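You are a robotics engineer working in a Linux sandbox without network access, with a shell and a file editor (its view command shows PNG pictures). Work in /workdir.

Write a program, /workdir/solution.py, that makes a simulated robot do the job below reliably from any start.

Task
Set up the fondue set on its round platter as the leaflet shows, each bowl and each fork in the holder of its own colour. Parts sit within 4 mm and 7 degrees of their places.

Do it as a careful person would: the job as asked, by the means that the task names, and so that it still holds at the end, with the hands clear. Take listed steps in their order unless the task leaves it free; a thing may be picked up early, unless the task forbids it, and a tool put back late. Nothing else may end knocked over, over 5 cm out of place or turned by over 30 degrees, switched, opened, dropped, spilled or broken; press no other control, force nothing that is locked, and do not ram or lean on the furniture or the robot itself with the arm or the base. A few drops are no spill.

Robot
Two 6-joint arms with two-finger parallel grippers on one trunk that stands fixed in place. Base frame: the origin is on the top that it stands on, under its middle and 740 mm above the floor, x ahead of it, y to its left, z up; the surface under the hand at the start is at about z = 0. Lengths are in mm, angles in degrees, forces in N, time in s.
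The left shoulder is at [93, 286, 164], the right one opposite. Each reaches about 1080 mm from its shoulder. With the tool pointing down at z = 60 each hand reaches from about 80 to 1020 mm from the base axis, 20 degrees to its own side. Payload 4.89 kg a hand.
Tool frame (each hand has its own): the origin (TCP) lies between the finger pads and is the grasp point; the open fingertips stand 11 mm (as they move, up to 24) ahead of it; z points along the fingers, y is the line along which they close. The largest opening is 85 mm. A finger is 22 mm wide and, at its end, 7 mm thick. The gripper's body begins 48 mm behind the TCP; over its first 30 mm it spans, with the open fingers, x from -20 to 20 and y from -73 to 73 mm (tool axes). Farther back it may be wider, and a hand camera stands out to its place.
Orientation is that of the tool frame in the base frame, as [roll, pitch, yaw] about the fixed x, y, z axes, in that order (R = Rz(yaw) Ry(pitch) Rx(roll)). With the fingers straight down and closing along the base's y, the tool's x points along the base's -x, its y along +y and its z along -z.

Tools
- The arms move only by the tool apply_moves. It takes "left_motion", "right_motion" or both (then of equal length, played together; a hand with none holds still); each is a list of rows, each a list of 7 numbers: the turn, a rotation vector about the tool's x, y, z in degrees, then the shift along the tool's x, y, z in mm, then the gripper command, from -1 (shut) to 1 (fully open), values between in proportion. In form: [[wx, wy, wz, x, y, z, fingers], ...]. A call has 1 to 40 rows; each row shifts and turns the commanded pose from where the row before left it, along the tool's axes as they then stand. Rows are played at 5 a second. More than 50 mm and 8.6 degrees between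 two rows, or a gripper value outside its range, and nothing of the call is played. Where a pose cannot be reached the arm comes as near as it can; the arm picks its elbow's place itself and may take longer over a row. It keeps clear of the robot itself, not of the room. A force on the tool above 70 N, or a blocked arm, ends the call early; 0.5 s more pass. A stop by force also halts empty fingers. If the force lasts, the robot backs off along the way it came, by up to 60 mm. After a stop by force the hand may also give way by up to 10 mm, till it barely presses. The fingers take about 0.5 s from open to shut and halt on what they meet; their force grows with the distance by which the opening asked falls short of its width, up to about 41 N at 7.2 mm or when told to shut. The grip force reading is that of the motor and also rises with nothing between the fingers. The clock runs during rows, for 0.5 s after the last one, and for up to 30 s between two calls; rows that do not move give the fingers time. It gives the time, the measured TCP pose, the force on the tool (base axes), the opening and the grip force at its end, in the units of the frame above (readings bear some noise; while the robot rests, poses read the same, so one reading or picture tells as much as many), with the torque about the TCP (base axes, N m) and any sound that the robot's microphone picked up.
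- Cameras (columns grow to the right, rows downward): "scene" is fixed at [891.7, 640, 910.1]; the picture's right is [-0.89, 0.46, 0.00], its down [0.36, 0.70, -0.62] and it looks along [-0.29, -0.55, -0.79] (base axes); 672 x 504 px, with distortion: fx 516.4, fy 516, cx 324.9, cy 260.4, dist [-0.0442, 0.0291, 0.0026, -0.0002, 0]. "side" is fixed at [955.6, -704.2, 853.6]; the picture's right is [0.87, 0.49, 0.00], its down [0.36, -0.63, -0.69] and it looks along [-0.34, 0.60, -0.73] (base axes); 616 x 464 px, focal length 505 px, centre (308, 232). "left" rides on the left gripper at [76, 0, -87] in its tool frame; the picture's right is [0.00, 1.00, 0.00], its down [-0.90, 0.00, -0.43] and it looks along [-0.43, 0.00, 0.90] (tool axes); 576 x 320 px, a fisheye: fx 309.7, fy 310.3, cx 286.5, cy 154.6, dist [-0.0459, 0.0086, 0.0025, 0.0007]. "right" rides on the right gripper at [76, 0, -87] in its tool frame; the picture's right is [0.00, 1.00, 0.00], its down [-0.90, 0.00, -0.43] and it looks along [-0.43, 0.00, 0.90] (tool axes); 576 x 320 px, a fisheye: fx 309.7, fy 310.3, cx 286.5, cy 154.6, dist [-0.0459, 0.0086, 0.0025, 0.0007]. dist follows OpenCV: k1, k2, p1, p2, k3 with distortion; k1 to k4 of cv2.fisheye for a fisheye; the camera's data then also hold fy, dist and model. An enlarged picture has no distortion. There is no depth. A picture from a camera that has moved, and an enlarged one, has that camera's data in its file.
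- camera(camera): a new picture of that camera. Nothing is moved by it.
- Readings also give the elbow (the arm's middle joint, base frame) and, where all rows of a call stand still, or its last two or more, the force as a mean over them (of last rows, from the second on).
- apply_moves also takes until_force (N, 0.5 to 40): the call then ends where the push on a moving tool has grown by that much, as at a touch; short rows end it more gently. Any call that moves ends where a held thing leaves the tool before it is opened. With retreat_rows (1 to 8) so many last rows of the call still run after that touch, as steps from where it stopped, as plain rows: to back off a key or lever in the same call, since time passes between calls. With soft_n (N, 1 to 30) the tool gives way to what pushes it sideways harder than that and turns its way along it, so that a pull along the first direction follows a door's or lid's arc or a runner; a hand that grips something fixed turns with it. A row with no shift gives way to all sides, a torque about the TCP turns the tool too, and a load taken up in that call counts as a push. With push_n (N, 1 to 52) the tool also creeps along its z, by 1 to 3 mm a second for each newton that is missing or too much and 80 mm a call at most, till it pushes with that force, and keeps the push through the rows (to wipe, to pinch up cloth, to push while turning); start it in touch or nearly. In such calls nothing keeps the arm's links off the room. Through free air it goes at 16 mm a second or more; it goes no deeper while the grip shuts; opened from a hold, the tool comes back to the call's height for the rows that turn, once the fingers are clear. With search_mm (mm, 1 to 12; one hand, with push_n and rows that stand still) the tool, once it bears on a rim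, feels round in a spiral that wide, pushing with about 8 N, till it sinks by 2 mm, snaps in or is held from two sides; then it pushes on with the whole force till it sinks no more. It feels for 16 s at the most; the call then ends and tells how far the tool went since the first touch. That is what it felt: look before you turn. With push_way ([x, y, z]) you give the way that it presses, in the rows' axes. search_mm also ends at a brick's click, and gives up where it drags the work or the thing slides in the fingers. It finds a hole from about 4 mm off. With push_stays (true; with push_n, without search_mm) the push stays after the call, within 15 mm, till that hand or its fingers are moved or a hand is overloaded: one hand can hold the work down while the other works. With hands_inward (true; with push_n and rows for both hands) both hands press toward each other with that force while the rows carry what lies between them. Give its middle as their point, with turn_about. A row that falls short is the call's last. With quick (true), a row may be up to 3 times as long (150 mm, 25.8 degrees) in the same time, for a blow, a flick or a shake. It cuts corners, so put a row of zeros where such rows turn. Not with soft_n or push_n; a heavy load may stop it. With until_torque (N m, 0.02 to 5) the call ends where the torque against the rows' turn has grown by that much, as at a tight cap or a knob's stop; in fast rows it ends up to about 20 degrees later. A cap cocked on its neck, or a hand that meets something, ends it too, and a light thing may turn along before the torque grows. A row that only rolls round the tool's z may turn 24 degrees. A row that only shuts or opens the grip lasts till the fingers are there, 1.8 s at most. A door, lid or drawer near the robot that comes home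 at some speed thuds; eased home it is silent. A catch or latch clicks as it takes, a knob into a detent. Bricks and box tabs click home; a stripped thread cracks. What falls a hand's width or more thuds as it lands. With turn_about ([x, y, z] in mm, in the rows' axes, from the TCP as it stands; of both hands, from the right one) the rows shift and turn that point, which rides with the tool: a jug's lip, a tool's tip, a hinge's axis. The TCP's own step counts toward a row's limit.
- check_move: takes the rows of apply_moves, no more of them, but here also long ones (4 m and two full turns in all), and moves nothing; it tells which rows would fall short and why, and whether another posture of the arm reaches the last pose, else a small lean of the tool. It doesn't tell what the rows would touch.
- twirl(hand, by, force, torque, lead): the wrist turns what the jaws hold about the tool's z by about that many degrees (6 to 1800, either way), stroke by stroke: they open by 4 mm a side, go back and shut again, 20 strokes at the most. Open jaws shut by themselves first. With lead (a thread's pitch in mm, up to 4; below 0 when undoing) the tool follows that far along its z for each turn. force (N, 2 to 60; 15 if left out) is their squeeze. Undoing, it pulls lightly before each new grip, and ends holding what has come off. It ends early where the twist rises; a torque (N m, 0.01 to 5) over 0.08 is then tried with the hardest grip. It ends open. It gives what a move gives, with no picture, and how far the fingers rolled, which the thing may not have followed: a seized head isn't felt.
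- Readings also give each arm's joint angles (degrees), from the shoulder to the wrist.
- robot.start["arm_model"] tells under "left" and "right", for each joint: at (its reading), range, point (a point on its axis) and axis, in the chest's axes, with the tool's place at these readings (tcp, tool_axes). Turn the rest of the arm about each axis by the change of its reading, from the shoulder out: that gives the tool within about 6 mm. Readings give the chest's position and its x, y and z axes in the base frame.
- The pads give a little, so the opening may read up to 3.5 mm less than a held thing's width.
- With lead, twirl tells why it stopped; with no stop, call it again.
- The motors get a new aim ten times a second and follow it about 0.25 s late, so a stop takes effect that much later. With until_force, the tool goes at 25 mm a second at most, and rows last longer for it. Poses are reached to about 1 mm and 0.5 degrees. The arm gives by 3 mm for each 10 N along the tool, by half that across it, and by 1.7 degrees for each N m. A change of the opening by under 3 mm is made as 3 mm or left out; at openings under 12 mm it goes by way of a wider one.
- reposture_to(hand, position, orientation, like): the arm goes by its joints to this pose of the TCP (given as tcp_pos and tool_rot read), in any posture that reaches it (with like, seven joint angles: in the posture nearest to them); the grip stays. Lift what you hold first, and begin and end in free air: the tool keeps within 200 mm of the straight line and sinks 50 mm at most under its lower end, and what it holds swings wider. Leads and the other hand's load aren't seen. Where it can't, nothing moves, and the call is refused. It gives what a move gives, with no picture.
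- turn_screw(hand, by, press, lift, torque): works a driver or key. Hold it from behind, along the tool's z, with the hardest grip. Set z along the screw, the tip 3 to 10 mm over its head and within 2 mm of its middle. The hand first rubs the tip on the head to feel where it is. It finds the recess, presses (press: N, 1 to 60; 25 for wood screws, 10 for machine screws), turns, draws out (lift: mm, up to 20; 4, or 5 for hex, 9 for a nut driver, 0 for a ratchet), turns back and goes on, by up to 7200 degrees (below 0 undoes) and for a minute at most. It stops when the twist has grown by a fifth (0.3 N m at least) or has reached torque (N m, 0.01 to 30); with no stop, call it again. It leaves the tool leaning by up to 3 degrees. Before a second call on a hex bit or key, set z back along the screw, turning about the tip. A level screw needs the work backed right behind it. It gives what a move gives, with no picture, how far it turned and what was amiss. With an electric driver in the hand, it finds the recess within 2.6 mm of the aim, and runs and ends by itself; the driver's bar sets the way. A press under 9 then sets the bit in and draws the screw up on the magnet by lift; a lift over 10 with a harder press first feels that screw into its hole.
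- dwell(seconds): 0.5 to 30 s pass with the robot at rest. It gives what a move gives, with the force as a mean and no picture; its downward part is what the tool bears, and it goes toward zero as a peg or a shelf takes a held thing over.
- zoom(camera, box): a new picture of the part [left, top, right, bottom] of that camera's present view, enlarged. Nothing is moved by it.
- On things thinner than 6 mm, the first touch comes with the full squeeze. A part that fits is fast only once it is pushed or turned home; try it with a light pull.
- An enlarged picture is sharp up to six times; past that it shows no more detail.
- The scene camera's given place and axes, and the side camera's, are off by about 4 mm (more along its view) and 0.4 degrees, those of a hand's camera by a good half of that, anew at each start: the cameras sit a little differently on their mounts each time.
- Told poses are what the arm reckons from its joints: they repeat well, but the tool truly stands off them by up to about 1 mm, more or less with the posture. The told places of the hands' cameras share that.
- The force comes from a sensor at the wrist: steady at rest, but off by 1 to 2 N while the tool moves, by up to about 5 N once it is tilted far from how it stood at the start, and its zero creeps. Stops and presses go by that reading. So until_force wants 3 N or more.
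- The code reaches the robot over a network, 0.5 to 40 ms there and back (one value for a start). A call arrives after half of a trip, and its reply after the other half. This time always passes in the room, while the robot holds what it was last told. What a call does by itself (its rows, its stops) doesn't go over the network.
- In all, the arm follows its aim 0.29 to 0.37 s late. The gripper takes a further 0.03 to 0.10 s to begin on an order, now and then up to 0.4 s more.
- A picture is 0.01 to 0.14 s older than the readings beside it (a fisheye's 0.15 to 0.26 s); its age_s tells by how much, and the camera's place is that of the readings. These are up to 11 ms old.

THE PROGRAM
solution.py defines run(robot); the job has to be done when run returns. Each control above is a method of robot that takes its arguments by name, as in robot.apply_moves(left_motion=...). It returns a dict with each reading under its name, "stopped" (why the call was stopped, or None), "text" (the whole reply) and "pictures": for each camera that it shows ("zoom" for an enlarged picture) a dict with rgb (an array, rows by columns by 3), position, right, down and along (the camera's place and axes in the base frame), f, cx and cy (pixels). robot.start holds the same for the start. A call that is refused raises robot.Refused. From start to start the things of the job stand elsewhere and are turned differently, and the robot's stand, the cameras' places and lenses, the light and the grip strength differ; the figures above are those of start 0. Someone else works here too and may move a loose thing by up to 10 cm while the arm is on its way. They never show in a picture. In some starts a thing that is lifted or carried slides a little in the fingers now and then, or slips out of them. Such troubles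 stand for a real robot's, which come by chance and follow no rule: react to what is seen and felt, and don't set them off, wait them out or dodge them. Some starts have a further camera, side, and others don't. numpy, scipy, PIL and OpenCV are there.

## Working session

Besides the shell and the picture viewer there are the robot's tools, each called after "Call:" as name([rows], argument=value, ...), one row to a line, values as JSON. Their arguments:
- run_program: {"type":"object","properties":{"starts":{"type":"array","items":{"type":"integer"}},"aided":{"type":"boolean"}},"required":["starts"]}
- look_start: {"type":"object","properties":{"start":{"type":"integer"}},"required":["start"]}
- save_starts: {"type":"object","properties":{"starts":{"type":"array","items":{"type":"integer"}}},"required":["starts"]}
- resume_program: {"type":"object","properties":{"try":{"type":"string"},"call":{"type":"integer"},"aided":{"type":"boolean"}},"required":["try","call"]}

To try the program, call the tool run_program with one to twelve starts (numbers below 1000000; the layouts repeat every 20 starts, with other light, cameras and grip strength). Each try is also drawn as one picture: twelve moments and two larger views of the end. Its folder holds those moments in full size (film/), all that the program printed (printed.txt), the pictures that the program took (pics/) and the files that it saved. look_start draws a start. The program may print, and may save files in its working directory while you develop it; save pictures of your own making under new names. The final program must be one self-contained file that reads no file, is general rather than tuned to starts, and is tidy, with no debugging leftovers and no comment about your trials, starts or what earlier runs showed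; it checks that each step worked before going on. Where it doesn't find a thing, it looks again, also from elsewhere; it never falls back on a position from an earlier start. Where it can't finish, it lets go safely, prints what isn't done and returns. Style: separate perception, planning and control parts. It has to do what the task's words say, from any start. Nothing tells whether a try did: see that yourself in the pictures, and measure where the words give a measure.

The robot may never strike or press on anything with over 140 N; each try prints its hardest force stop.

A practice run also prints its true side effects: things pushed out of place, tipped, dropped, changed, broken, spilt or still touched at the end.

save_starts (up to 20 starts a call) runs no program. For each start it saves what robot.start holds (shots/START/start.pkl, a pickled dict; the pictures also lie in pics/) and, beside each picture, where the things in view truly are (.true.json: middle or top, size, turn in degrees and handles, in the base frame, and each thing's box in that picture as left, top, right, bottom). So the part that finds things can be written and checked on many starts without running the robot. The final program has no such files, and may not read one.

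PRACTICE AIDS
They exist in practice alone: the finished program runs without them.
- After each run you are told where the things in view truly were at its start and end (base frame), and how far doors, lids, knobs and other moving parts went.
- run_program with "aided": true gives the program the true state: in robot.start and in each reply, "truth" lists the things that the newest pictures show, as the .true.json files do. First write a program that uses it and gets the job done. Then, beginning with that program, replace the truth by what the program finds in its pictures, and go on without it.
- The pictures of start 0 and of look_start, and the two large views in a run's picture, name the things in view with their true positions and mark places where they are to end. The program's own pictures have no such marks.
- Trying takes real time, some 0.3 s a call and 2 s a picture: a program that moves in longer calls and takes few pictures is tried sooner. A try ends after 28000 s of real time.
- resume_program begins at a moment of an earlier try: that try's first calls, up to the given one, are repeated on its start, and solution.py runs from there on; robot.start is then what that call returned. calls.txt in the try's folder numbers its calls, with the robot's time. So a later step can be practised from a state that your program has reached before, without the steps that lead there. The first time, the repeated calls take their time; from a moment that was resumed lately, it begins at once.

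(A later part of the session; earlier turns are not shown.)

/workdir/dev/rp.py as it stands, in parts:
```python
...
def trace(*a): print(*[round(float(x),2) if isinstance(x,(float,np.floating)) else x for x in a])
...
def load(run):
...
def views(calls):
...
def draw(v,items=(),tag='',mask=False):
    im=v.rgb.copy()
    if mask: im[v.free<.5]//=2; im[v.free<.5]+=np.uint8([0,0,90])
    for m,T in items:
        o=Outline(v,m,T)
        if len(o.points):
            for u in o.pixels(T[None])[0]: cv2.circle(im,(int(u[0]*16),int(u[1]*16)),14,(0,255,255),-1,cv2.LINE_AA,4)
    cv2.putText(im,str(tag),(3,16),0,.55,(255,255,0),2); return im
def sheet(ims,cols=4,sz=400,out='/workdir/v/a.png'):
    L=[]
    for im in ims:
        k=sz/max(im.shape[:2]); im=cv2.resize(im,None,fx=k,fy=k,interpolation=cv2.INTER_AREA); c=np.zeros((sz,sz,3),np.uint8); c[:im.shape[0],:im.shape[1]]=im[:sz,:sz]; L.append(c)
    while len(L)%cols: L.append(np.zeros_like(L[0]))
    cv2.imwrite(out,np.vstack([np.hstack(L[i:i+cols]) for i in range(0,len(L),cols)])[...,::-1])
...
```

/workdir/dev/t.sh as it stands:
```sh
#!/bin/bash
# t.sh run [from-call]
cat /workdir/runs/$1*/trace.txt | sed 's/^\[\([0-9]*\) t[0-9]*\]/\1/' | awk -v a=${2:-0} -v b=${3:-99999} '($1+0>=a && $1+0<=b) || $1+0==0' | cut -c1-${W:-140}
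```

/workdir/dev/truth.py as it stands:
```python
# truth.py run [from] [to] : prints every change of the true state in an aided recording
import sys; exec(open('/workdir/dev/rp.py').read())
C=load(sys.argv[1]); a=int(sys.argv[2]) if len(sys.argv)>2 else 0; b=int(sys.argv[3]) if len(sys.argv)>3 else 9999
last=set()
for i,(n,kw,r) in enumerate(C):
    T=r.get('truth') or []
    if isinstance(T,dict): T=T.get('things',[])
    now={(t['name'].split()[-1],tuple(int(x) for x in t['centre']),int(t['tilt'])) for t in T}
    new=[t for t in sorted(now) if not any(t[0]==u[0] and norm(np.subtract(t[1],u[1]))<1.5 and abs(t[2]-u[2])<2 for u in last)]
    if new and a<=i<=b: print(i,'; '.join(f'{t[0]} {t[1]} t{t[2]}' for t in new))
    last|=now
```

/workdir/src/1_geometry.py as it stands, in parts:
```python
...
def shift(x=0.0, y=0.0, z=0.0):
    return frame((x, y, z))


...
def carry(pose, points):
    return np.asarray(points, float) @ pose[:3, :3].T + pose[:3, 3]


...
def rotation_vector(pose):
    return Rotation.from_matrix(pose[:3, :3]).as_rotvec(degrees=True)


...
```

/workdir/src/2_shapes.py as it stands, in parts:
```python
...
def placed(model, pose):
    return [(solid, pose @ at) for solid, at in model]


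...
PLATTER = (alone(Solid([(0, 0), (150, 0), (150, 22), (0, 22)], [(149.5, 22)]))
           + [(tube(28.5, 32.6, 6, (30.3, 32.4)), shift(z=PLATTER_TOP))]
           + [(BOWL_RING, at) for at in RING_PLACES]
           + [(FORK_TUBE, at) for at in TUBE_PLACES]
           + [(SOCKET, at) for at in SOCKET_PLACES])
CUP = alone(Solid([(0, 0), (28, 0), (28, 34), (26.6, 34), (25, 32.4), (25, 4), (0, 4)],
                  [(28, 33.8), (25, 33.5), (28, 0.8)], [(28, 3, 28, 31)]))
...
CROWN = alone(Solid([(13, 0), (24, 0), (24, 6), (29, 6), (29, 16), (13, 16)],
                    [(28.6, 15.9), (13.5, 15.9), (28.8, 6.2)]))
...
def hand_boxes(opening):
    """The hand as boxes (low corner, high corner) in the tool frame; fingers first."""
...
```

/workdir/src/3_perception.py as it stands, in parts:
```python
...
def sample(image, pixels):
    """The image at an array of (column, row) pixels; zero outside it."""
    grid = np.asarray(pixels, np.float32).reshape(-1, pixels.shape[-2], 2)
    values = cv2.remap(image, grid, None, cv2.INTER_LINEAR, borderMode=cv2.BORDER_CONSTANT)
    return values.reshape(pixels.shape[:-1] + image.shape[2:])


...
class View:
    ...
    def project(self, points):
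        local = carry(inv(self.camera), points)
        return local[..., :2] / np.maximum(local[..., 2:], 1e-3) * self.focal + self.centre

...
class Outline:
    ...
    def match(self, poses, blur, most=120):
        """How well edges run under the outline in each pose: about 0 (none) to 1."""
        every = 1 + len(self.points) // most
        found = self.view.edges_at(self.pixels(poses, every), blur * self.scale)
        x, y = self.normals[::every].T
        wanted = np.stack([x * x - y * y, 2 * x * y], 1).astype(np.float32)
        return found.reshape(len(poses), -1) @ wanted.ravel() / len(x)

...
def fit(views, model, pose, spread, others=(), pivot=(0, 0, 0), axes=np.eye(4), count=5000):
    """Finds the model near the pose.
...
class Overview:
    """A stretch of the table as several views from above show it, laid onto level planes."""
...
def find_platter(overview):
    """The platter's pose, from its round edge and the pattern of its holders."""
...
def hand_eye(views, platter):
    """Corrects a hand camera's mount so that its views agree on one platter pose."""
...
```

```bash
cd /workdir; for r in 0 3 7 9 11; do echo == $r; W=130 dev/t.sh 021_start$r | awk '/grip cup/{f=1} /grip leg/{f=0} f' | grep -E "gap|held|seat|platter|verify|MISH" | sed -E 's/(held [^]]*\] [^]]*\] [0-9.]*).*/\1/; s/(verify [^)]*\)).*/\1/; s/(platter [^)]*\)).*/\1/; s/gap True (\[[^]]*\]).*/\1/; s/^[0-9]* *(\[)/\1/' | tr -s ' ' | tr '\n' '|' | sed 's/|\([0-9]* seat\)/\n\1/g'; echo; done 2>&1 | cut -c1-1500
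```

```text
== 0
63 seat (537.7 6.2 53.3 h44.2 t0.1) 13.38|66 held [ 0.1 -0.8 0.3] [ 0. -0.1 -0. ] 0.55|66 platter (537.5 5.9 0.0 h-0.9 t0.0)|[ 0.6 -0.2 -0.3]|73 platter (537.4 6.0 -0.4 h-0.8 t0.0)|73 verify (-0.0 -0.9 0.1 h-0.0 t0.0)
82 seat (537.6 5.1 78.7 h44.2 t0.4) 2.48|85 held [-0.7 -0.8 0.9] [ 0. -0.1 -0. ] 0.59|85 platter (537.5 5.7 -0.3 h-0.8 t0.0)|87 gap False [-0.3 -0.2 0.2] [-0.6 -0.1 0.6]|92 platter (537.7 5.7 -0.4 h-0.8 t0.0)|92 verify (-1.2 0.0 -0.1 h-0.0 t0.0)
101 seat (538.0 5.0 75.8 h43.8 t0.1) 2.24|104 held [ 0.6 -0.8 0.3] [-0. -0.1 -0. ] 0.51|104 platter (537.2 5.8 -0.4 h-0.8 t0.0)|[0.3 0.1 5.2]|[-0.5 0.6 6.7]|[-0.2 -0.8 6.1]|[1.5 1.6 5.2]|[-1.8 -0.6 7.3]|[ 1.6 -1.1 6.7]|[-1. 2.1 7. ]|[-1. -2.2 7. ]|123 held [ 0.4 0. -0.7] [ 0.1 -0.7 0. ] 0.49|123 platter (537.7 5.7 -0.1 h-0.8 t0.0)|[0.6 0.1 6.2]|[-1.7 -0.1 7.1]|[ 1.7 -0.9 6.7]|[-0.1 2. 6.9]|[-1.9 -1.9 7.1]|[3. 1.1 6.1]|[-2.5 1.3 6.9]|[ 1.2 -3.2 6.7]|142 held [ 0. -0. -0.] [ 0. -0.2 0. ] 0.48|142 platter (537.5 5.9 -0.3 h-0.8 t0.0)|[-0.4 -0.3 1. ]|149 platter (537.3 5.9 -0.0 h-0.8 t0.0)|149 verify (-0.5 -0.1 -0.1 h0.0 t0.0)|
== 3
63 seat (530.1 0.8 52.7 h46.0 t0.1) 13.22|66 held [-0.1 0.5 -0.1] [ 0.2 0.2 -0. ] 0.59|66 platter (529.9 0.4 0.5 h0.6 t0.0)|[-0.4 -0.3 -0.5]|73 platter (529.9 0.7 -0.1 h0.6 t0.0)|73 verify (0.1 -1.3 0.2 h0.0 t0.0)
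82 seat (530.1 -0.6 78.2 h45.8 t0.2) 2.48|85 held [-0.1 0.5 0.5] [ 0. -0.1 -0. ] 0.66|85 platter (529.8 0.6 0.1 h0.6 t0.0)|87 gap False [-0.8 -0.3 -0.5] [0.1 2.2 0.3]|92 platter (530.2 0.7 -0.0 h0.5 t0.0)|92 verify (1.5 -0.0 -0.2 h0.0 t0.0)
101 seat (528.7 -6.9 74.7 h75.7 t29.9) 2.34|104 held [-0.4 0.6 0.4] [ 0. -0.2 -0. ] 0.59|104 platter (529.8 0.8 0.3 h0.5 t0.0)|[ 0.2 -0.2 6.6]|[-0.3 0.6 6.5]|[-0.3 -1.2 6.1]|[1.3 1.1 6.3]|[-2. -0.3 6.1]|[ 2. -0.7 6.2]|[-0.2 1.3 6. ]|[-1.1 -1.7 5.5]|123 held [-1.1 0. 0.5] [ 0. 1.5 -0. ] 0.42|123 platter (529.9 0.5 0.5 h0.5 t0.0)|[0.4 0.4 6.1]|[-1.7 -0.4 5.5]|[ 2.4 -0.8 6. ]|[-0.5 2. -0.1]|136 platter (529.5 0.5 0.5 h0.5 t0.0)|136 verify (1.1 -0.7 -0.3 h-0.0 t0.0)|
== 7
63 seat (546.4 11.7 52.9 h60.1 t0.2) 13.28|66 held [-0.6 -1.2 0. ] [-0. -0. 0.] 0.54|66 platter (546.0 12.6 -0.2 h0.1 t0.0)|[0.3 0.6 2.3]|73 platter (546.1 12.5 -0.1 h0.1 t0.0)|73 verify (-0.4 -1.1 0.1 h0.0 t0.0)
82 seat (545.8 11.2 79.2 h45.2 t0.0) 2.48|85 held [-0.7 -1.2 0. ] [ 0. -0.4 0. ] 0.59|85 platter (546.3 12.4 -0.0 h0.2 t0.0)|87 gap False [0.3 0. 0.4] [-0.3 1.2 -0.2]|92 platter (546.3 12.8 0.0 h0.2 t0.0)|92 verify (-0.0 -0.9 -0.1 h-0.0 t0.0)
101 seat (541.6 3.8 74.0 h60.1 t39.8) 2.28|104 held [ 0.3 -1.1 0.4] [ 0.2 0.4 -0. ] 0.54|104 platter (546.7 13.6 -0.2 h0.1 t0.0)|[-0. 0.4 6.9]|[-0.8 0.2 6.9]|[ 0.5 -1.6 7. ]|[0.4 1.4 7. ]|[-1.1 -0.4 6.8]|[ 1.3 -1.7 6.9]|[-0.3 2.3 7.1]|[-1.3 -2.1 6.9]|123 held [-0.1 -0. 0.1] [ 0.1 0.2 -0. ] 0.55|123 platter (546.6 13.4 -0.1 h0.0 t0.0)|[0.5 0. 6.7]|[-1.2 -0.2 7.1]|[ 1.9 -1.6 6.8]|[-0.9 2.3 1.1]|136 platter (546.4 13.5 -0.2 h0.1 t0.0)|136 verify (1.0 0.8 -0.2 h-0.0 t0.0)|
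== 9
63 seat (545.5 6.1 53.1 h59.9 t0.0) 13.28|66 held [-0.9 -1.2 0.1] [-0. 0. -0.] 0.54|66 platter (545.2 5.9 0.0 h-0.3 t0.0)|[-0. 0.4 -0.2]|73 platter (545.3 5.7 0.1 h-0.2 t0.0)|73 verify (-0.3 -1.2 -0.2 h0.0 t0.0)
82 seat (545.4 4.6 79.2 h30.0 t0.1) 2.49|85 held [-1.2 -1.2 0.1] [-0. -0.3 -0. ] 0.58|85 platter (545.2 5.7 0.1 h-0.2 t0.0)|87 gap False [0. 0.4 0.1] [ 0.1 -0.2 0.3]|92 platter (544.4 6.7 -0.2 h-0.5 t0.0)|92 verify (-0.8 -0.9 -0.2 h0.0 t0.0)
101 seat (540.4 1.5 75.7 h44.6 t20.0) 2.2|104 held [-0. -1.3 0.1] [-0. -0.1 0. ] 0.43|104 platter (544.9 7.2 -0.4 h-0.7 t0.0)|[-0.4 0.2 6.3]|[-0.7 -0.2 5.7]|[ 0.9 -1. 7. ]|[1.1 1.9 0.5]|117 platter (545.5 6.4 -0.2 h-0.3 t0.0)|117 verify (1.0 -1.0 -0.0 h0.0 t0.0)|
== 11
63 seat (529.7 8.0 53.0 h59.9 t0.2) 13.34|66 held [1.6 2.6 0.4] [ 0.1 -0.4 0. ] 0.54|66 platter (528.8 7.2 -0.2 h-0.1 t0.0)|[-0.2 -0.2 5. ]|[-0.6 -0.3 4.5]|[-0. -0.5 3.3]|[0.9 0.6 4.6]|[-1.2 -0.3 3.1]|[ 1.1 -0.3 4.8]|[0.1 0.7 3.8]|[-0.2 -0.7 3.1]|85 held [-0.6 0. -0.1] [ 0. -0.1 0. ] 0.32|85 platter (528.7 7.1 -0.2 h-0.0 t0.0)|[-0.9 -0.8 0.3]|92 platter (528.7 6.9 -0.2 h-0.0 t0.0)|92 verify (1.3 0.5 0.0 h0.0 t0.0)
101 seat (529.7 8.2 78.6 h45.0 t0.0) 2.48|104 held [1.6 2.6 0.7] [ 0. -0.4 0. ] 0.6|104 platter (528.9 7.1 -0.1 h0.0 t0.0)|106 gap False [ 0.3 -0.1 0.3] [-0.6 -0.3 -0.8]|111 platter (529.0 6.8 -0.3 h0.1 t0.0)|111 verify (0.6 -1.1 -0.1 h0.0 t0.0)
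120 seat (526.2 1.5 75.3 h60.0 t30.0) 2.18|123 held [-0.9 2.8 0.2] [ 0.2 -0.5 -0. ] 0.43|123 platter (529.0 7.3 -0.2 h-0.1 t0.0)|[ 0.3 -0.3 5. ]|[-0.7 0.9 5. ]|[ 0.1 -1. 4.8]|[0.9 0.8 4.9]|[-1.6 -0.1 5. ]|[ 2.1 -1.2 4.7]|[-0.7 2.1 5. ]|[-0.7 -2.2 4.8]|142 held [ 0.1 -0.1 -0.4] [ 0. -0.8 -0. ] 0.5|142 platter (529.2 7.5 -0.1 h-0.0 t0.0)|[ 0.3 -0.4 5. ]|[-1.4 0.3 5.2]|[ 1.7 -1.1 5. ]|[-0.4 2. 4.9]|[-1.5 -1.7 4.6]|[2.9 0.9 4.9]|[-2.6 0.9 5. ]|[ 1.4 -3.3 5.1]|161 held [ 0. -0. -0.1] [ 0. -0.3 -0. ] 0.48|161 platter (529.2 7.1 -0.2 h-0.0 t0.0)|[-0.1 0.1 5.2]|[-0.7 -1.5 5. ]|[2.1 0.6 5.3]|[-2.1 1. 5.3]|[ 0.9 -2.8 5. ]|[2.2 3.2 5.2]|[-3.9 -1.9 5.2]|[ 4.3 -0.9 5.2]|180 held [ 0. -0. -0.] [ 0. -0.1 -0. ] 0.49|180 platter (529.4 6.9 -0.2 h-0.1 t0.0)|[-0.4 0.1 5.2]|[ 0.9 -2. 5.1]|[1.2 2.5 5.2]|[-3.4 -1.4 5.2]|[ 4.4 -1.3 5. ]|[-2.5 4.1 5.2]|[-1.2 -4.9 5. ]|[5.1 2.7 5.2]|197 MISHAP crown it does not go into its holder|201 held [-0. -0. -0.1] [ 0. -0. -0.] 0.42
243 seat (524.0 6.2 74.5 h15.1 t29.7) 2.29|246 held [-0.4 2.5 0.7] [-0.2 0.2 0. ] 0.48|246 platter (530.0 7.2 -0.3 h0.2 t0.0)|[0.4 0.4 5.5]|[-0.8 0.4 5.1]|[ 0.4 -1.4 5.5]|[0.5 1.8 5.5]|[-1.4 -0.4 -0.6]|261 platter (529.4 7.6 -0.1 h-0.1 t0.0)|261 verify (-0.2 -0.7 -0.1 h-0.0 t0.0)|
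```

```bash
cd /workdir; grep -n -A22 "def probe" dev/src_v1/*.py | cut -d- -f3- | head -40; grep -n -B12 -A14 "\.probe(" dev/src_v1/*.py | cut -d- -f3- | head -60; for r in 013_start0 013_start3 014_start0 014_start3 014_start7 014_start9 014_start11 014_start12; do echo == $r; W=150 dev/t.sh $r | grep -E "seat|gap|probe" | head -14 | tr -s ' ' | tr '\n' '|' | sed 's/|\([0-9]* seat\)/\n\1/g'; echo; done
```

```text
dev/src_v1/5_control.py:83:    def probe(self, force, radius):
        """Presses down and feels round in a spiral for a hole."""
        way = [float(value) for value in -self.pose[2, :3]]
        self._play([np.zeros(6)] * 10, push_n=force, search_mm=radius, push_way=way)

    def rest(self, rows=3):
        self._play([np.zeros(6)] * rows)

    def set_fingers(self, opening, rows=3):
        self.asked = float(np.clip(opening, 0, WIDEST))
        self.rest(rows)

    def look(self, points=None):
        """An enlarged picture that takes in these points, or the middle of the view."""
        height, width = self.lens["rgb"].shape[:2]
        low, high = np.array([(width - height) / 2, 0]), np.array([(width + height) / 2, height])
        if points is not None:
            local = carry(inv(self.pose @ self.mount), points)
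            aside = norm(local[:, :2], axis=1, keepdims=True) + 1e-6
            angle = np.arctan2(aside, local[:, 2:])
            pixels = local[:, :2] / aside * self.lens["f"] * angle * (1 + self.lens["dist"][0] * angle ** 2)
            pixels = np.clip(pixels + [self.lens["cx"], self.lens["cy"]], [60, 0], [width - 60, height])
            size = np.clip(np.ptp(pixels, axis=0).max(), 96, [width - 120, height])
            trace("hover", arm.opening, arm.force)
            self.check_hold(arm, part)
            views = [close_look(), arm.look()]
            self.see_held(views, part)
            self.see_platter(views, placed(kind.model, views[0].tool @ part.held))
            arm.move(tool(kind.depth + 4), stride=10)
            trace("above", (inv(tool(kind.depth + 4)) @ arm.pose)[:3, 3], arm.force)
            touched = arm.feel(tool(0 if kind.fall else -4), 5, 1.5 if kind.depth < 20 else 4)
            trace("touch", touched)
            if gap() > SEATED:
                self.see_held([close_look()], part, scene.solids(part))
                if SEATED < gap() < kind.depth + 3:
dev/src_v1/6_job.py:327:                    arm.probe(10, 4)
                    trace("probed", arm.reading["text"][:200].replace("\n", " "))
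            if gap() <= SEATED:
                part.pose, part.fitted = inv(scene.platter) @ scene.seat_of(part) @ turn(z=spin), True
                return self.let_go(arm, part)
            arm.move(shift(z=kind.depth + 4) @ arm.pose, tool(kind.depth + HOVER), stride=10)
        raise Mishap("it does not go into its holder")

    def let_go(self, arm, part):
        kind, part.held = part.kind, None
        arm.set_fingers(max(arm.asked, max(arm.opening, kind.width) + RELEASE))
        arm.move(shift(z=kind.height - kind.tips + 25 + 0.5 * kind.radius) @ arm.pose, stride=15)

    def put_back(self, arm, part):
        """Sets a held part down where it was taken from."""
== 013_start0
63 seat (537.7 6.4 53.2 h58.9 t0.4) 13.3|68 gap (0.2 0.0 -0.2 h-0.2 t0.1) [ 0. -0.3 0.9]|68 gap (0.2 0.0 -0.2 h-0.2 t0.1) [ 0. -0.3 0.9]
82 seat (537.4 5.0 79.1 h44.5 t0.2) 2.64|87 gap (0.1 0.1 22.0 h14.7 t0.3) [-0.6 0. 0.3]|87 gap (0.1 0.1 22.0 h14.7 t0.3) [-0.6 0. 0.3]
101 seat (537.1 4.7 75.8 h44.7 t0.2) 2.24|106 gap (0.2 -0.1 5.1 h45.0 t0.2) [-0.7 -0.5 1.3]|107 gap (0.2 -0.2 5.3 h45.0 t0.2) [-0.7 -0.5 1.3]|108 probed time: 205.6 left_tcp_pos: [482.6, 479.4, 358.1] left_tool_rot: [-180.0, -25.6, 179.8] left_force: [-1.2, -0.9, -0.6] left_mean force: [-1.1|108 gap (0.3 1.4 -0.6 h45.0 t0.4) [-0.9 -0.5 0.9]
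124 seat (469.2 7.1 89.2 h-45.7 t0.3) 0.0|129 gap (-0.0 0.4 0.2 h-165.2 t0.2) [0.4 0. 1. ]|129 gap (-0.0 0.4 0.2 h-165.2 t0.2) [0.4 0. 1. ]|
== 013_start3
63 seat (529.9 0.4 52.9 h60.9 t0.0) 13.35|68 gap (0.2 0.1 -0.1 h-0.1 t0.3) [0. 0.3 0.5]|68 gap (0.2 0.1 -0.1 h-0.1 t0.3) [0. 0.3 0.5]
86 seat (531.1 -0.0 78.5 h45.5 t0.3) 2.64|91 gap (0.7 0.2 22.1 h14.9 t0.1) [ 0.3 0.1 -0.2]|91 gap (0.7 0.2 22.1 h14.9 t0.1) [ 0.3 0.1 -0.2]|
== 014_start0

== 014_start3

== 014_start7
63 seat (546.8 12.5 53.0 h30.4 t0.4) 13.25|68 gap (-0.2 -0.0 0.2 h-14.9 t0.2) [-0.2 0.1 0.6]|68 gap (-0.2 -0.0 0.2 h-14.9 t0.2) [-0.2 0.1 0.6]
82 seat (546.4 11.4 78.7 h45.4 t0.5) 2.64|87 gap (0.6 0.2 22.1 h15.2 t0.2) [-0.6 0.6 0. ]|87 gap (0.6 0.2 22.1 h15.2 t0.2) [-0.6 0.6 0. ]
101 seat (541.3 3.0 75.6 h60.6 t39.8) 2.15|106 gap (-0.4 0.5 6.9 h75.3 t0.0) [ 0.6 -0.6 1.3]|107 gap (-0.2 -0.0 6.9 h75.2 t0.4) [ 0.6 -0.6 1.3]|108 probed time: 194.5 left_tcp_pos: [479.1, 479.7, 357.7] left_tool_rot: [-179.7, -25.5, -179.9] left_force: [0.1, 0.0, -0.1] left_mean force: [-0.01|108 gap (1.0 2.6 0.9 h76.4 t1.2) [-0.2 -0.5 0.7]
124 seat (479.1 12.9 88.7 h-44.7 t0.2) 0.0|129 gap (0.2 -0.3 -0.0 h-165.0 t0.1) [0.9 0.1 0.4]|129 gap (0.2 -0.3 -0.0 h-165.0 t0.1) [0.9 0.1 0.4]|
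== 014_start9

== 014_start11

== 014_start12
```

```bash
cd /workdir; cat > dev/c1.py <<'E'
exec(open('/workdir/dev/rp.py').read())
Y={0:(.9,-.8),3:(.8,.55),7:(.3,-1.2),9:(.5,-1.2),11:(.45,2.6),12:(-1.2,-.4)}
out={}
for s in Y:
    C=load(f'021_start{s}')[:56]; V=views(C); ks=sorted(V); S=[V[k] for k in ks[:12]]
    pl=find_platter(Overview(S))
    for j,(h,a,b) in enumerate((('left',0,12),('right',6,17))):
        vs=[V[k] for k in ks[b:b+5]]; told=vs[0].mount.copy()
        fits=[fit([v], PLATTER, pl, (10, 10, 7, 1.5, 1.5, 2.5), pivot=(0, 0, 40), count=12000) for v in vs]
        m,p=hand_eye(vs,pl); pl=p
        pc=carry(inv(m),(0,Y[s][j],12))
        d=inv(told)@m
        print(s,h,'d',d[:3,3],rotation_vector(d),'told err %.1f'%carry(told,pc)[1],'cal err',Y[s][j],[round(f.score,2) for f in fits])
        for v in vs: v.mount=told; v._fields={}
        out[s,h]=dict(views=vs,told=told,m=m,p=p,pc=pc,fits=fits)
pickle.dump({k:{a:([ (x.tool,x.focal,x.centre,x.size,x.opening) for x in b] if a=='views' else [(f.pose,f.score) for f in b] if a=='fits' else b) for a,b in d.items()} for k,d in out.items()},open('dev/cal.pkl','wb'))
E
time python3 dev/c1.py
```

```text
0 left d [ 2.01 -0.71  0.11] [-0.08  0.06 -0.05] told err -1.3 cal err 0.9 [np.float64(0.48), np.float64(0.48), np.float64(0.47), np.float64(0.49), np.float64(0.45)]
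0 right d [ 2.   -2.04  3.27] [-0.21 -0.09 -0.06] told err -2.6 cal err -0.8 [np.float64(0.49), np.float64(0.48), np.float64(0.47), np.float64(0.5), np.float64(0.46)]
3 left d [0.3  1.91 1.25] [ 0.19 -0.05  0.07] told err 0.6 cal err 0.8 [np.float64(0.48), np.float64(0.48), np.float64(0.46), np.float64(0.49), np.float64(0.45)]
3 right d [ 0.37 -0.52 -4.09] [-0.17 -0.16 -0.04] told err 0.5 cal err 0.55 [np.float64(0.46), np.float64(0.45), np.float64(0.46), np.float64(0.46), np.float64(0.44)]
7 left d [ 1.29 -0.38  7.07] [-0.02  0.07  0.16] told err -1.0 cal err 0.3 [np.float64(0.45), np.float64(0.46), np.float64(0.43), np.float64(0.46), np.float64(0.42)]
7 right d [-0.48 -0.48  4.22] [-0.3  -0.03 -0.15] told err -0.7 cal err -1.2 [np.float64(0.47), np.float64(0.47), np.float64(0.45), np.float64(0.48), np.float64(0.44)]
9 left d [-3.5  -0.01  2.23] [-0.08 -0.04 -0.14] told err 4.0 cal err 0.5 [np.float64(0.46), np.float64(0.46), np.float64(0.42), np.float64(0.47), np.float64(0.43)]
9 right d [ 0.97 -2.81  0.72] [-0.18  0.05 -0.08] told err -2.3 cal err -1.2 [np.float64(0.43), np.float64(0.42), np.float64(0.4), np.float64(0.43), np.float64(0.4)]
11 left d [ 2.27 -2.55  1.69] [-0.21 -0.22  0.13] told err -1.3 cal err 0.45 [np.float64(0.44), np.float64(0.45), np.float64(0.44), np.float64(0.47), np.float64(0.42)]
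11 right d [ 0.8  -1.14 -3.03] [-0.07 -0.03 -0.21] told err 1.8 cal err 2.6 [np.float64(0.46), np.float64(0.45), np.float64(0.45), np.float64(0.46), np.float64(0.44)]
12 left d [-1.6  -0.56  0.24] [ 0.28  0.27 -0.02] told err -0.2 cal err -1.2 [np.float64(0.47), np.float64(0.47), np.float64(0.44), np.float64(0.48), np.float64(0.43)]
12 right d [-0.81 -3.2   1.86] [-0.17  0.12 -0.03] told err 0.2 cal err -0.4 [np.float64(0.49), np.float64(0.47), np.float64(0.47), np.float64(0.48), np.float64(0.45)]
real	1m3.274s
user	1m19.090s
sys	0m1.815s
```

```bash
cd /workdir; cat > /tmp/a.py <<'E'
exec(open('/workdir/dev/rp.py').read())
D=pickle.load(open('dev/cal.pkl','rb'))
ims=[]
for s,h,n in((11,'right',66),(11,'right',65),(11,'right',61),(7,'right',66),(12,'left',190),(12,'left',189)):
    C=load(f'021_start{s}')[:n+1]; V=views(C); v=V[n]; v.mount=D[s,h]['m']; im=v.rgb.copy()
    B=hand_boxes(v.opening)
    for b in (B[0],B[5]):
        for x in b[:,0]:
          for y in b[:,1]:
            p=v.project(carry(v.tool,[(x,y,b[0,2]),(x,y,b[1,2])])); cv2.line(im,*[tuple(int(c) for c in q) for q in p],(0,255,255),1)
    ims.append(im); print(im.shape,v.opening)
sheet(ims,3,500)
E
python3 /tmp/a.py
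```

```text
(576, 576, 3) 55.9
(576, 576, 3) 55.9
(576, 576, 3) 72.1
(576, 576, 3) 54.1
(576, 576, 3) 14.0
(576, 576, 3) 14.0
```

View /workdir/v/a.png

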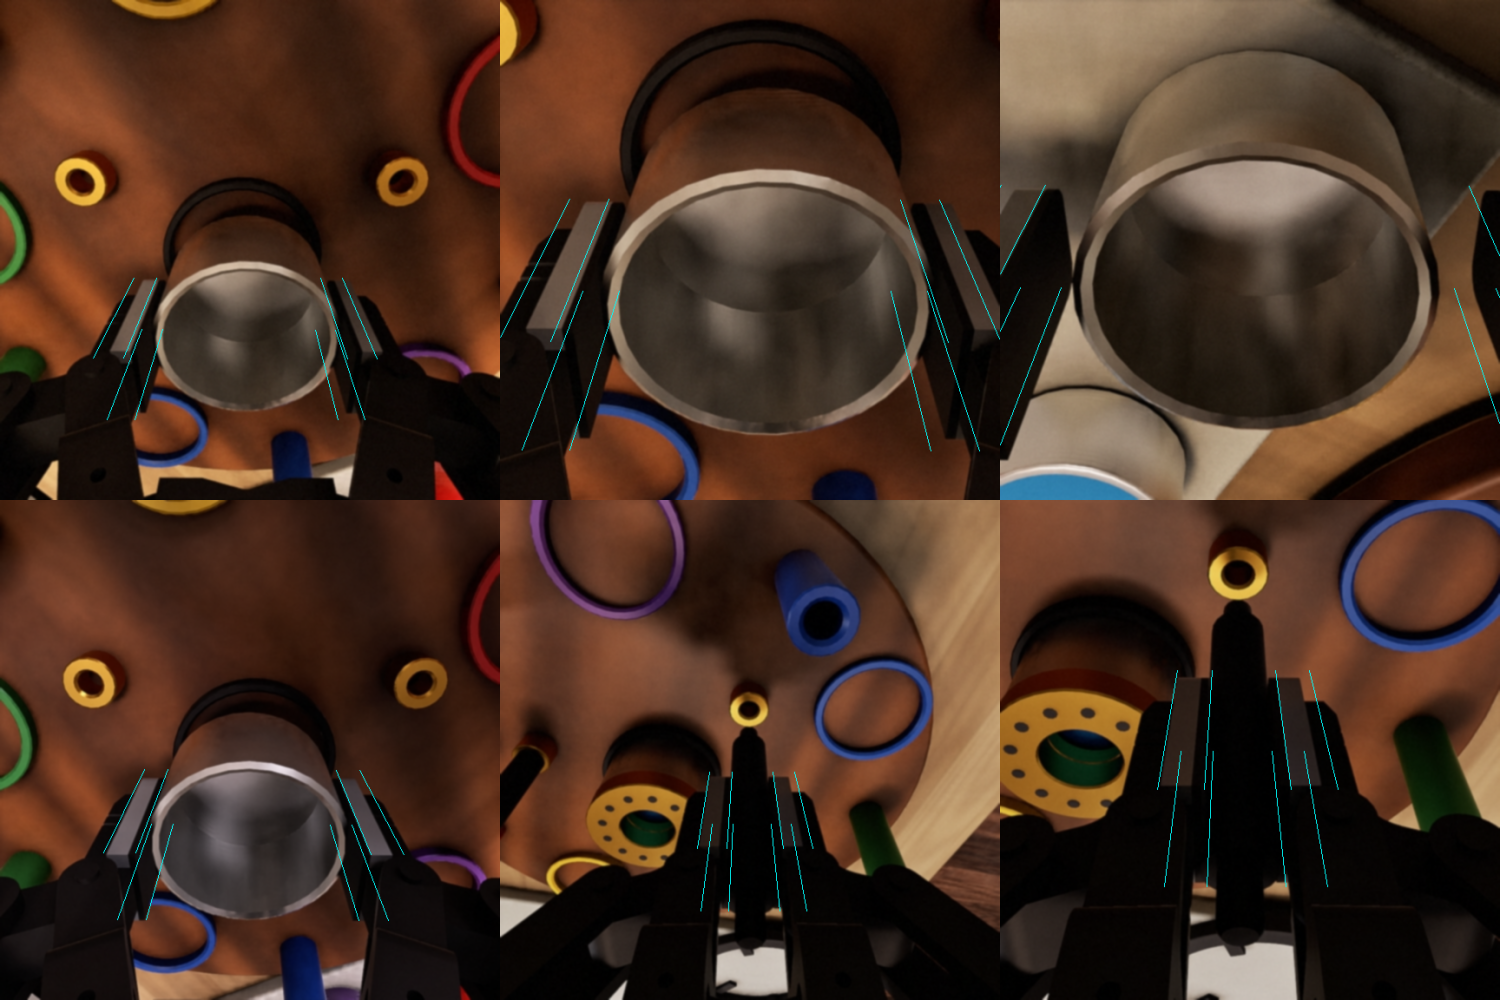

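```bash
cd /workdir; for r in 11 7; do W=150 dev/t.sh 021_start$r | grep -E "calibr|seat |platter \(|held" | sed -E 's/(held [^]]*\]).*/\1/; s/(platter [^)]*\)).*/\1/; s/^[0-9]* *//' | tr -s ' ' | tr '\n' '|' | sed 's/|\(seat\)/\n\1/g' | cut -c1-150; echo; done; python3 dev/truth.py 021_start11 0 0 | tr ';' '\n' | grep platter;  python3 dev/truth.py 021_start7 0 0 | tr ';' '\n' | grep platter
```

```text
calibrated left (77.9 2.1 -84.6 h90.2 t25.7) (529.4 5.9 0.0 h0.1 t0.0)|calibrated right (78.8 2.6 -90.2 h89.9 t25.6) (529.5 7.8 0.0 h-0.1 t0.0)
seat (529.7 8.0 53.0 h59.9 t0.2) 13.34|held [1.6 2.6 0.4]|platter (528.8 7.2 -0.2 h-0.1 t0.0)|held [-0.6 0. -0.1]|platter (528.7 7.1 -0.2 h-0.0 t0.0)|
seat (529.7 8.2 78.6 h45.0 t0.0) 2.48|held [1.6 2.6 0.7]|platter (528.9 7.1 -0.1 h0.0 t0.0)|platter (529.0 6.8 -0.3 h0.1 t0.0)
seat (526.2 1.5 75.3 h60.0 t30.0) 2.18|held [-0.9 2.8 0.2]|platter (529.0 7.3 -0.2 h-0.1 t0.0)|held [ 0.1 -0.1 -0.4]|platter (529.2 7.5 -0.1 h-0.0 t0.
seat (524.0 6.2 74.5 h15.1 t29.7) 2.29|held [-0.4 2.5 0.7]|platter (530.0 7.2 -0.3 h0.2 t0.0)|platter (529.4 7.6 -0.1 h-0.1 t0.0)
seat (461.6 7.7 89.7 h-45.2 t0.2) 0.0|held [0. 0.5 0.3]|platter (529.5 5.6 0.0 h-0.0 t0.0)|platter (529.5 5.7 -0.0 h0.1 t0.0)
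seat (563.6 -53.2 90.0 h-44.9 t0.1) 0.0|held [0.5 0.4 0.6]|platter (529.4 5.9 -0.7 h-0.0 t0.0)|platter (529.4 5.6 -0.1 h-0.0 t0.0)
seat (562.7 67.2 88.9 h-75.3 t10.3) 0.11|held [0.2 0.4 0.4]|platter (529.6 5.2 -0.3 h-0.0 t0.0)|platter (529.4 5.5 -0.3 h0.0 t0.0)
seat (529.6 -61.0 129.8 h0.3 t0.3) 0.1|held [0.6 2.7 0.8]|platter (529.4 7.6 -0.3 h-0.1 t0.0)|platter (529.4 7.9 -0.4 h-0.1 t0.0)|

calibrated left (72.6 2.2 -81.1 h90.1 t25.5) (545.0 14.3 0.0 h0.1 t0.0)|calibrated right (72.6 -1.5 -84.3 h89.7 t25.8) (546.6 12.0 0.0 h0.1 t0.0)
seat (546.4 11.7 52.9 h60.1 t0.2) 13.28|held [-0.6 -1.2 0. ]|platter (546.0 12.6 -0.2 h0.1 t0.0)|platter (546.1 12.5 -0.1 h0.1 t0.0)
seat (545.8 11.2 79.2 h45.2 t0.0) 2.48|held [-0.7 -1.2 0. ]|platter (546.3 12.4 -0.0 h0.2 t0.0)|platter (546.3 12.8 0.0 h0.2 t0.0)
seat (541.6 3.8 74.0 h60.1 t39.8) 2.28|held [ 0.3 -1.1 0.4]|platter (546.7 13.6 -0.2 h0.1 t0.0)|held [-0.1 -0. 0.1]|platter (546.6 13.4 -0.1 h0.0 t0.0
seat (478.7 13.1 89.3 h-44.8 t0.0) 0.0|held [-0.4 0.3 -0.1]|platter (544.6 14.3 0.5 h0.1 t0.0)|platter (544.9 14.5 0.2 h0.1 t0.0)
seat (579.3 -44.5 90.3 h-44.5 t0.1) 0.0|held [-0.2 0.3 0. ]|platter (544.9 14.6 -0.1 h0.1 t0.0)|platter (544.9 14.4 -0.1 h0.1 t0.0)
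seat (577.9 76.5 88.9 h-74.5 t9.8) 0.12|held [-0. 0.2 0. ]|platter (544.8 14.6 0.6 h0.1 t0.0)|platter (544.9 14.7 0.7 h0.2 t0.0)
seat (544.1 -51.8 130.5 h0.0 t0.0) 0.1|held [ 0.3 -1.2 0.2]|platter (546.2 12.7 -0.3 h0.1 t0.0)|platter (546.3 12.6 -0.6 h0.1 t0.0)
seat (428.1 12.5 58.1 h-30.1 t0.1) 42.84|held [-0.2 0.2 -0.1]|platter (544.2 15.2 -1.1 h0.6 t0.0)|platter (544.9 14.6 0.4 h0.1 t0.0)
seat (507.2 -102.4 58.8 h-107.9 t20.2) 11.18|held [-0.3 0.2 -0.1]|platter (545.0 15.0 0.6 h0.1 t0.0)|platter (545.1 14.9 -0.0 h0.1 t0.0)
seat (640.3 -54.2 57.4 h-5.9 t0.1) 42.98|held [-0. 0.3 -0.3]|platter (544.6 14.1 -0.8 h0.3 t0.0)|platter (544.8 14.4 0.1 h0.1 t0.0)
seat (640.5 84.5 58.0 h50.7 t0.2) 43.69|held [-0.3 0.2 -0.2]|platter (545.5 14.4 0.3 h0.2 t0.0)|platter (545.4 14.6 0.2 h0.2 t0.0)
seat (508.5 126.7 59.1 h-41.5 t0.2) 42.34|held [-0.4 0.3 -0.1]|platter (545.1 14.2 0.9 h0.4 t0.0)|platter (544.9 14.6 0.5 h0.2 t0.0)
seat (617.2 15.3 170.0 h90.5 t0.1) 0.19|held [ 1. -2.1 0.2]|platter (545.6 12.8 -1.0 h0.0 t0.0)|platter (546.3 12.5 -0.4 h0.1 t0.0)
seat (520.2 -17.2 208.2 h-45.1 t0.1) 0.0|held [-0.8 -0.6 1.3]|platter (545.0 13.9 -0.1 h0.1 t0.0)|platter (545.0 14.3 0.1 h0.1 t0.0)
seat (584.5 -105.8 219.7 h-41.8 t0.1) 0.0|held [-0.1 0.2 0.1]|platter (545.1 14.5 0.8 h0.1 t0.0)|held [-0.1 0. 0.1]|platter (544.8 14.6 0.6 h0.1 t0.0)
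seat (443.3 -60.1 220.2 h-54.0 t0.3) 0.0|held [-0.2 0.2 -0.7]|platter (544.9 14.4 -0.1 h0.1 t0.0)|platter (545.1 14.0 -0.3 h0.1 t0.0)
seat (670.9 14.4 218.4 h-29.8 t0.1) 0.0|held [-0.3 0.1 -0.4]|platter (544.9 14.6 0.7 h0.1 t0.0)|platter (545.0 14.9 0.5 h0.0 t0.0)
seat (443.3 88.7 219.8 h-35.9 t0.2) 0.0|held [ 0.2 0.3 -0.1]|platter (545.4 14.4 0.5 h0.1 t0.0)|platter (545.1 14.2 0.4 h0.1 t0.0)
seat (583.8 134.1 219.1 h-32.9 t0.3) 0.0|held [ 0.1 0.2 -0. ]|platter (545.1 14.5 0.9 h0.2 t0.0)|platter (544.9 14.4 0.5 h0.2 t0.0)|

 platter (530, 5, 41) t0
 platter (545, 14, 41) t0
```

```bash
cd /workdir; cat > dev/c2.py <<'E'
exec(open('/workdir/dev/rp.py').read())
Y={0:(.9,-.8),3:(.8,.55),7:(.3,-1.2),9:(.5,-1.2),11:(.45,2.6),12:(-1.2,-.4)}
D=pickle.load(open('dev/cal.pkl','rb'))
def finger_offset(views):
    ys = np.arange(36, 58, 0.1)
    def profile(side):
        points = np.array([[(11, side * y, z) for y in ys] for z in range(-22, 6, 2)])
        shade = np.mean([sample(view.image, view.project(carry(view.tool, points))) for view in views], axis=(0, 1, 3))
        return np.gradient(np.log(shade + 10))
    a,b=profile(1),profile(-1)
    c=np.correlate(a,b,'full'); 
    return (c.argmax()-len(ys)+1)*0.05, c.max()/norm(a)/norm(b), a, b
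ims=[]
for s in Y:
    C=load(f'021_start{s}')[:56]; V=views(C); ks=sorted(V)
    for j,(h,a,b) in enumerate((('left',0,12),('right',6,17))):
        vs=[V[k] for k in ks[b:b+5]]
        for v in vs: v.mount=D[s,h]['m']
        o,q,pa,pb=finger_offset(vs); print(s,h,'%.2f'%o,Y[s][j],'q%.2f'%q,vs[0].opening)
        if s in(11,12,0): ims.append(np.clip(np.mean([v.image for v in vs],0)*2,0,255).astype(np.uint8))
sheet(ims,3,450)
E
time python3 dev/c2.py
```

```text
0 left 1.00 0.9 q0.91 85.1
0 right -0.65 -0.8 q0.92 85.1
3 left 0.80 0.8 q0.95 85.2
3 right 0.50 0.55 q0.98 85.2
7 left 0.30 0.3 q0.91 85.3
7 right -1.10 -1.2 q0.94 85.3
9 left 0.65 0.5 q0.90 85.2
9 right -1.20 -1.2 q0.95 85.2
11 left 0.40 0.45 q0.92 85.3
11 right 2.55 2.6 q0.96 85.3
12 left -1.10 -1.2 q0.93 85.2
12 right -0.30 -0.4 q0.96 85.2
real	0m9.267s
user	0m8.892s
sys	0m0.546s
```

View /workdir/v/a.png

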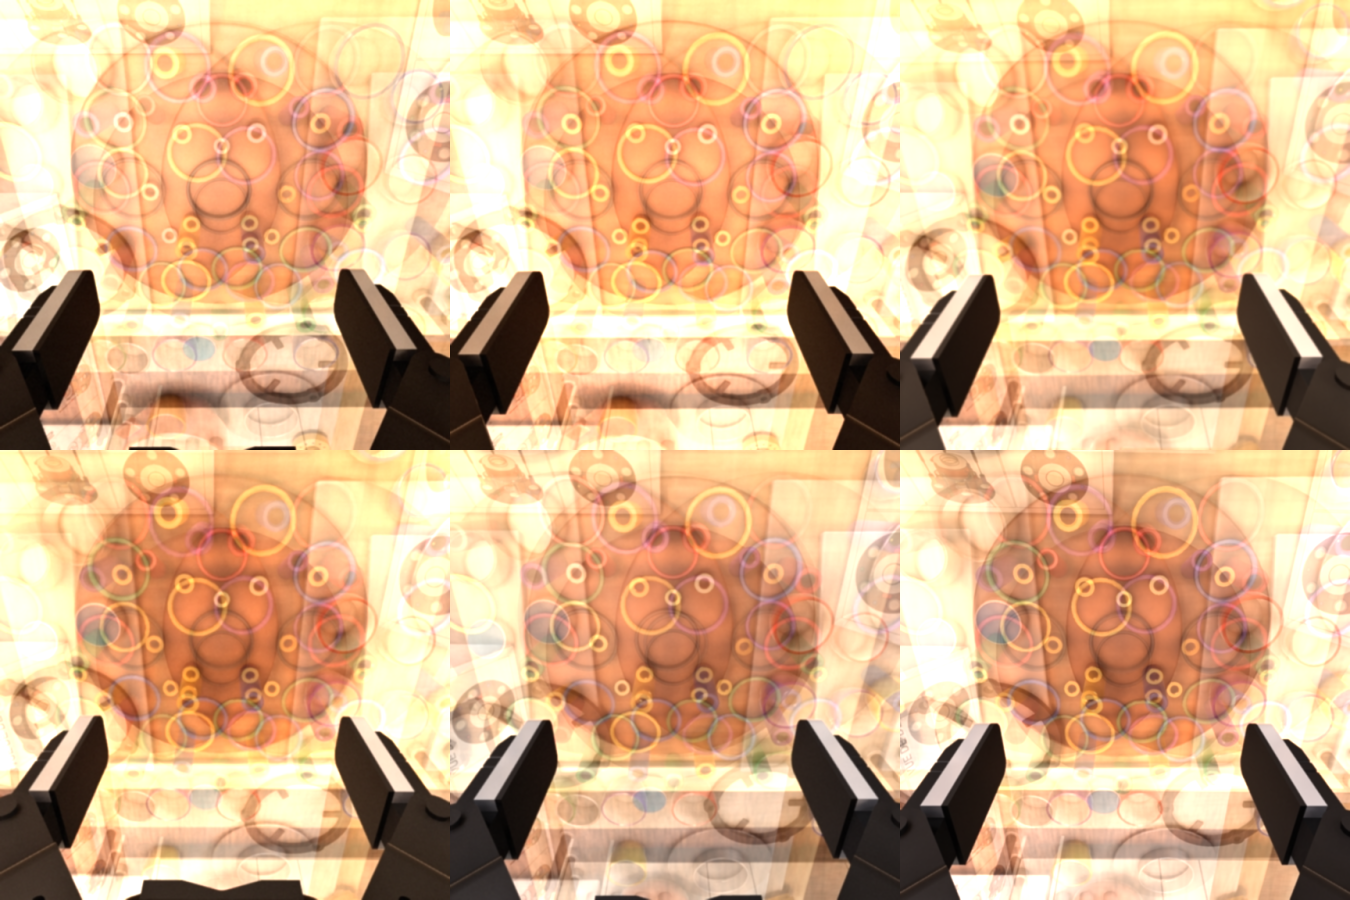

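```bash
cd /workdir; cat > dev/c3.py <<'E'
exec(open('/workdir/dev/rp.py').read())
import re
D=pickle.load(open('dev/cal.pkl','rb'))
ims=[]
for s in (0,3,7,9,12):
    tr=open(f'runs/021_start{s}/trace.txt').read().splitlines()
    ver=[int(re.match(r'\[(\d+)',l)[1]) for l in tr if 'verify' in l][:6]
    hov=[int(re.match(r'\[(\d+)',l)[1]) for l in tr if ' held' in l]
    C=load(f'021_start{s}')[:ver[-1]+1]; V=views(C); print('start',s)
    for n,what in [(ver[0],CUP),(ver[1],CUP),(ver[2],CROWN)]+[(k-1,CROWN) for k in ver[3:6]]:
        wide=V[n-1] if n in ver else V[n]; v=V[n]
        for w in(wide,v): w.mount=D[s,w.side]['m']
        z=22 if what is CUP else 50
        P=fit([wide,v],PLATTER,D[s,v.side]['p'],(4,4,2,0,0,2),placed(CUP,D[s,v.side]['p']@shift(z=22))).pose
        oth=placed(PLATTER,P)+(placed(CUP,P@shift(z=22)) if what is CROWN else [])
        f=fit([v],what,P@shift(z=z),(3,3,0,0,0,0),oth); g=fit([v],what,P@shift(z=z),(3,3,4,0,0,0),oth)
        d=P[:3,3]-v.eye; d=d[:2]/norm(d[:2])
        print(' ',n,'cup' if what is CUP else 'crown','view dir',d,'off',(f.pose-P)[:2,3],'%.2f'%f.score,'free z',(g.pose-P)[:3,3]-(0,0,z),'%.2f'%g.score)
        if s in(3,7) and n in ver[:2]: ims.append(draw(v,[(CUP,P@shift(z=22))],n))
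sheet(ims,2,700)
E
time python3 dev/c3.py
```

```text
start 0
  73 cup view dir [0.73 0.69] off [ 0.22 -0.85] 0.59 free z [ 0.17 -0.88  0.14] 0.59
  92 cup view dir [0.73 0.68] off [ 0.04 -1.29] 0.62 free z [-0.03 -1.35  0.19] 0.62
  149 crown view dir [0.72 0.69] off [-0.14 -1.38] 0.70 free z [-0.03 -1.27 -0.33] 0.70
  169 crown view dir [ 0.9  -0.43] off [ 0.13 -1.33] 0.64 free z [ 0.23 -1.4  -0.19] 0.65
  188 crown view dir [0.98 0.18] off [-0.05 -1.36] 0.79 free z [-0.03 -1.35 -0.18] 0.79
  207 crown view dir [-0.09 -1.  ] off [ 0.03 -1.68] 0.64 free z [ 0.07 -1.4   0.37] 0.63
start 3
  73 cup view dir [0.68 0.73] off [ 0.18 -1.25] 0.64 free z [ 0.07 -1.37  0.38] 0.64
  92 cup view dir [0.67 0.74] off [ 0.42 -0.94] 0.65 free z [ 0.36 -1.02  0.2 ] 0.65
  136 crown view dir [0.24 0.97] off [ 1.1  -0.63] 0.64 free z [ 1.29 -0.   -0.6 ] 0.66
  156 crown view dir [ 0.92 -0.39] off [ 1.26 -0.76] 0.66 free z [ 1.35 -0.8  -0.16] 0.66
  175 crown view dir [0.92 0.38] off [ 1.   -0.83] 0.79 free z [ 1.02 -0.8  -0.29] 0.80
  194 crown view dir [-0.06 -1.  ] off [ 1.11 -0.87] 0.66 free z [ 1.11 -1.05 -0.24] 0.66
start 7
  73 cup view dir [0.48 0.88] off [-0.13 -1.11] 0.58 free z [-0.15 -1.15  0.1 ] 0.58
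  92 cup view dir [0.68 0.73] off [ 0.18 -0.58] 0.60 free z [ 0.19 -0.57 -0.02] 0.60
  136 crown view dir [0.49 0.87] off [-0.94 -0.07] 0.53 free z [-0.74  0.23 -0.29] 0.54
  156 crown view dir [ 0.92 -0.4 ] off [-0.77 -0.04] 0.59 free z [-0.58 -0.14 -0.35] 0.60
  175 crown view dir [0.92 0.38] off [-1.   -0.17] 0.75 free z [-1.01 -0.17  0.11] 0.75
  194 crown view dir [-0.08 -1.  ] off [-0.83 -0.17] 0.63 free z [-0.83 -0.31 -0.19] 0.63
start 9
  73 cup view dir [0.51 0.86] off [-0.08 -1.28] 0.59 free z [-0.01 -1.16 -0.29] 0.59
  92 cup view dir [0.87 0.5 ] off [-0.88 -0.6 ] 0.59 free z [-0.8  -0.56 -0.19] 0.60
  117 crown view dir [0.72 0.7 ] off [0.37 0.12] 0.51 free z [ 0.51  0.33 -0.31] 0.51
  137 crown view dir [ 0.92 -0.38] off [0.58 0.36] 0.60 free z [ 0.74  0.3  -0.26] 0.61
  156 crown view dir [0.92 0.38] off [0.44 0.29] 0.71 free z [0.43 0.28 0.07] 0.71
  175 crown view dir [-0.05 -1.  ] off [0.61 0.18] 0.59 free z [ 0.59 -0.08 -0.34] 0.59
start 12
  73 cup view dir [0.27 0.96] off [-1.05  0.95] 0.49 free z [-1.02  1.03 -0.17] 0.49
  92 cup view dir [0.73 0.68] off [-0.88  0.43] 0.56 free z [-0.85  0.46 -0.1 ] 0.56
  138 crown view dir [0.51 0.86] off [-0.41  0.46] 0.50 free z [-0.27  0.73 -0.29] 0.50
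  158 crown view dir [ 0.92 -0.4 ] off [-0.25  0.45] 0.64 free z [ 0.05  0.32 -0.5 ] 0.65
  177 crown view dir [0.96 0.28] off [-0.43  0.47] 0.79 free z [-0.4   0.49 -0.35] 0.79
  204 crown view dir [-0.05 -1.  ] off [1.46 0.71] 0.66 free z [ 1.47  0.42 -0.39] 0.66
real	0m20.843s
user	0m28.785s
sys	0m0.723s
```

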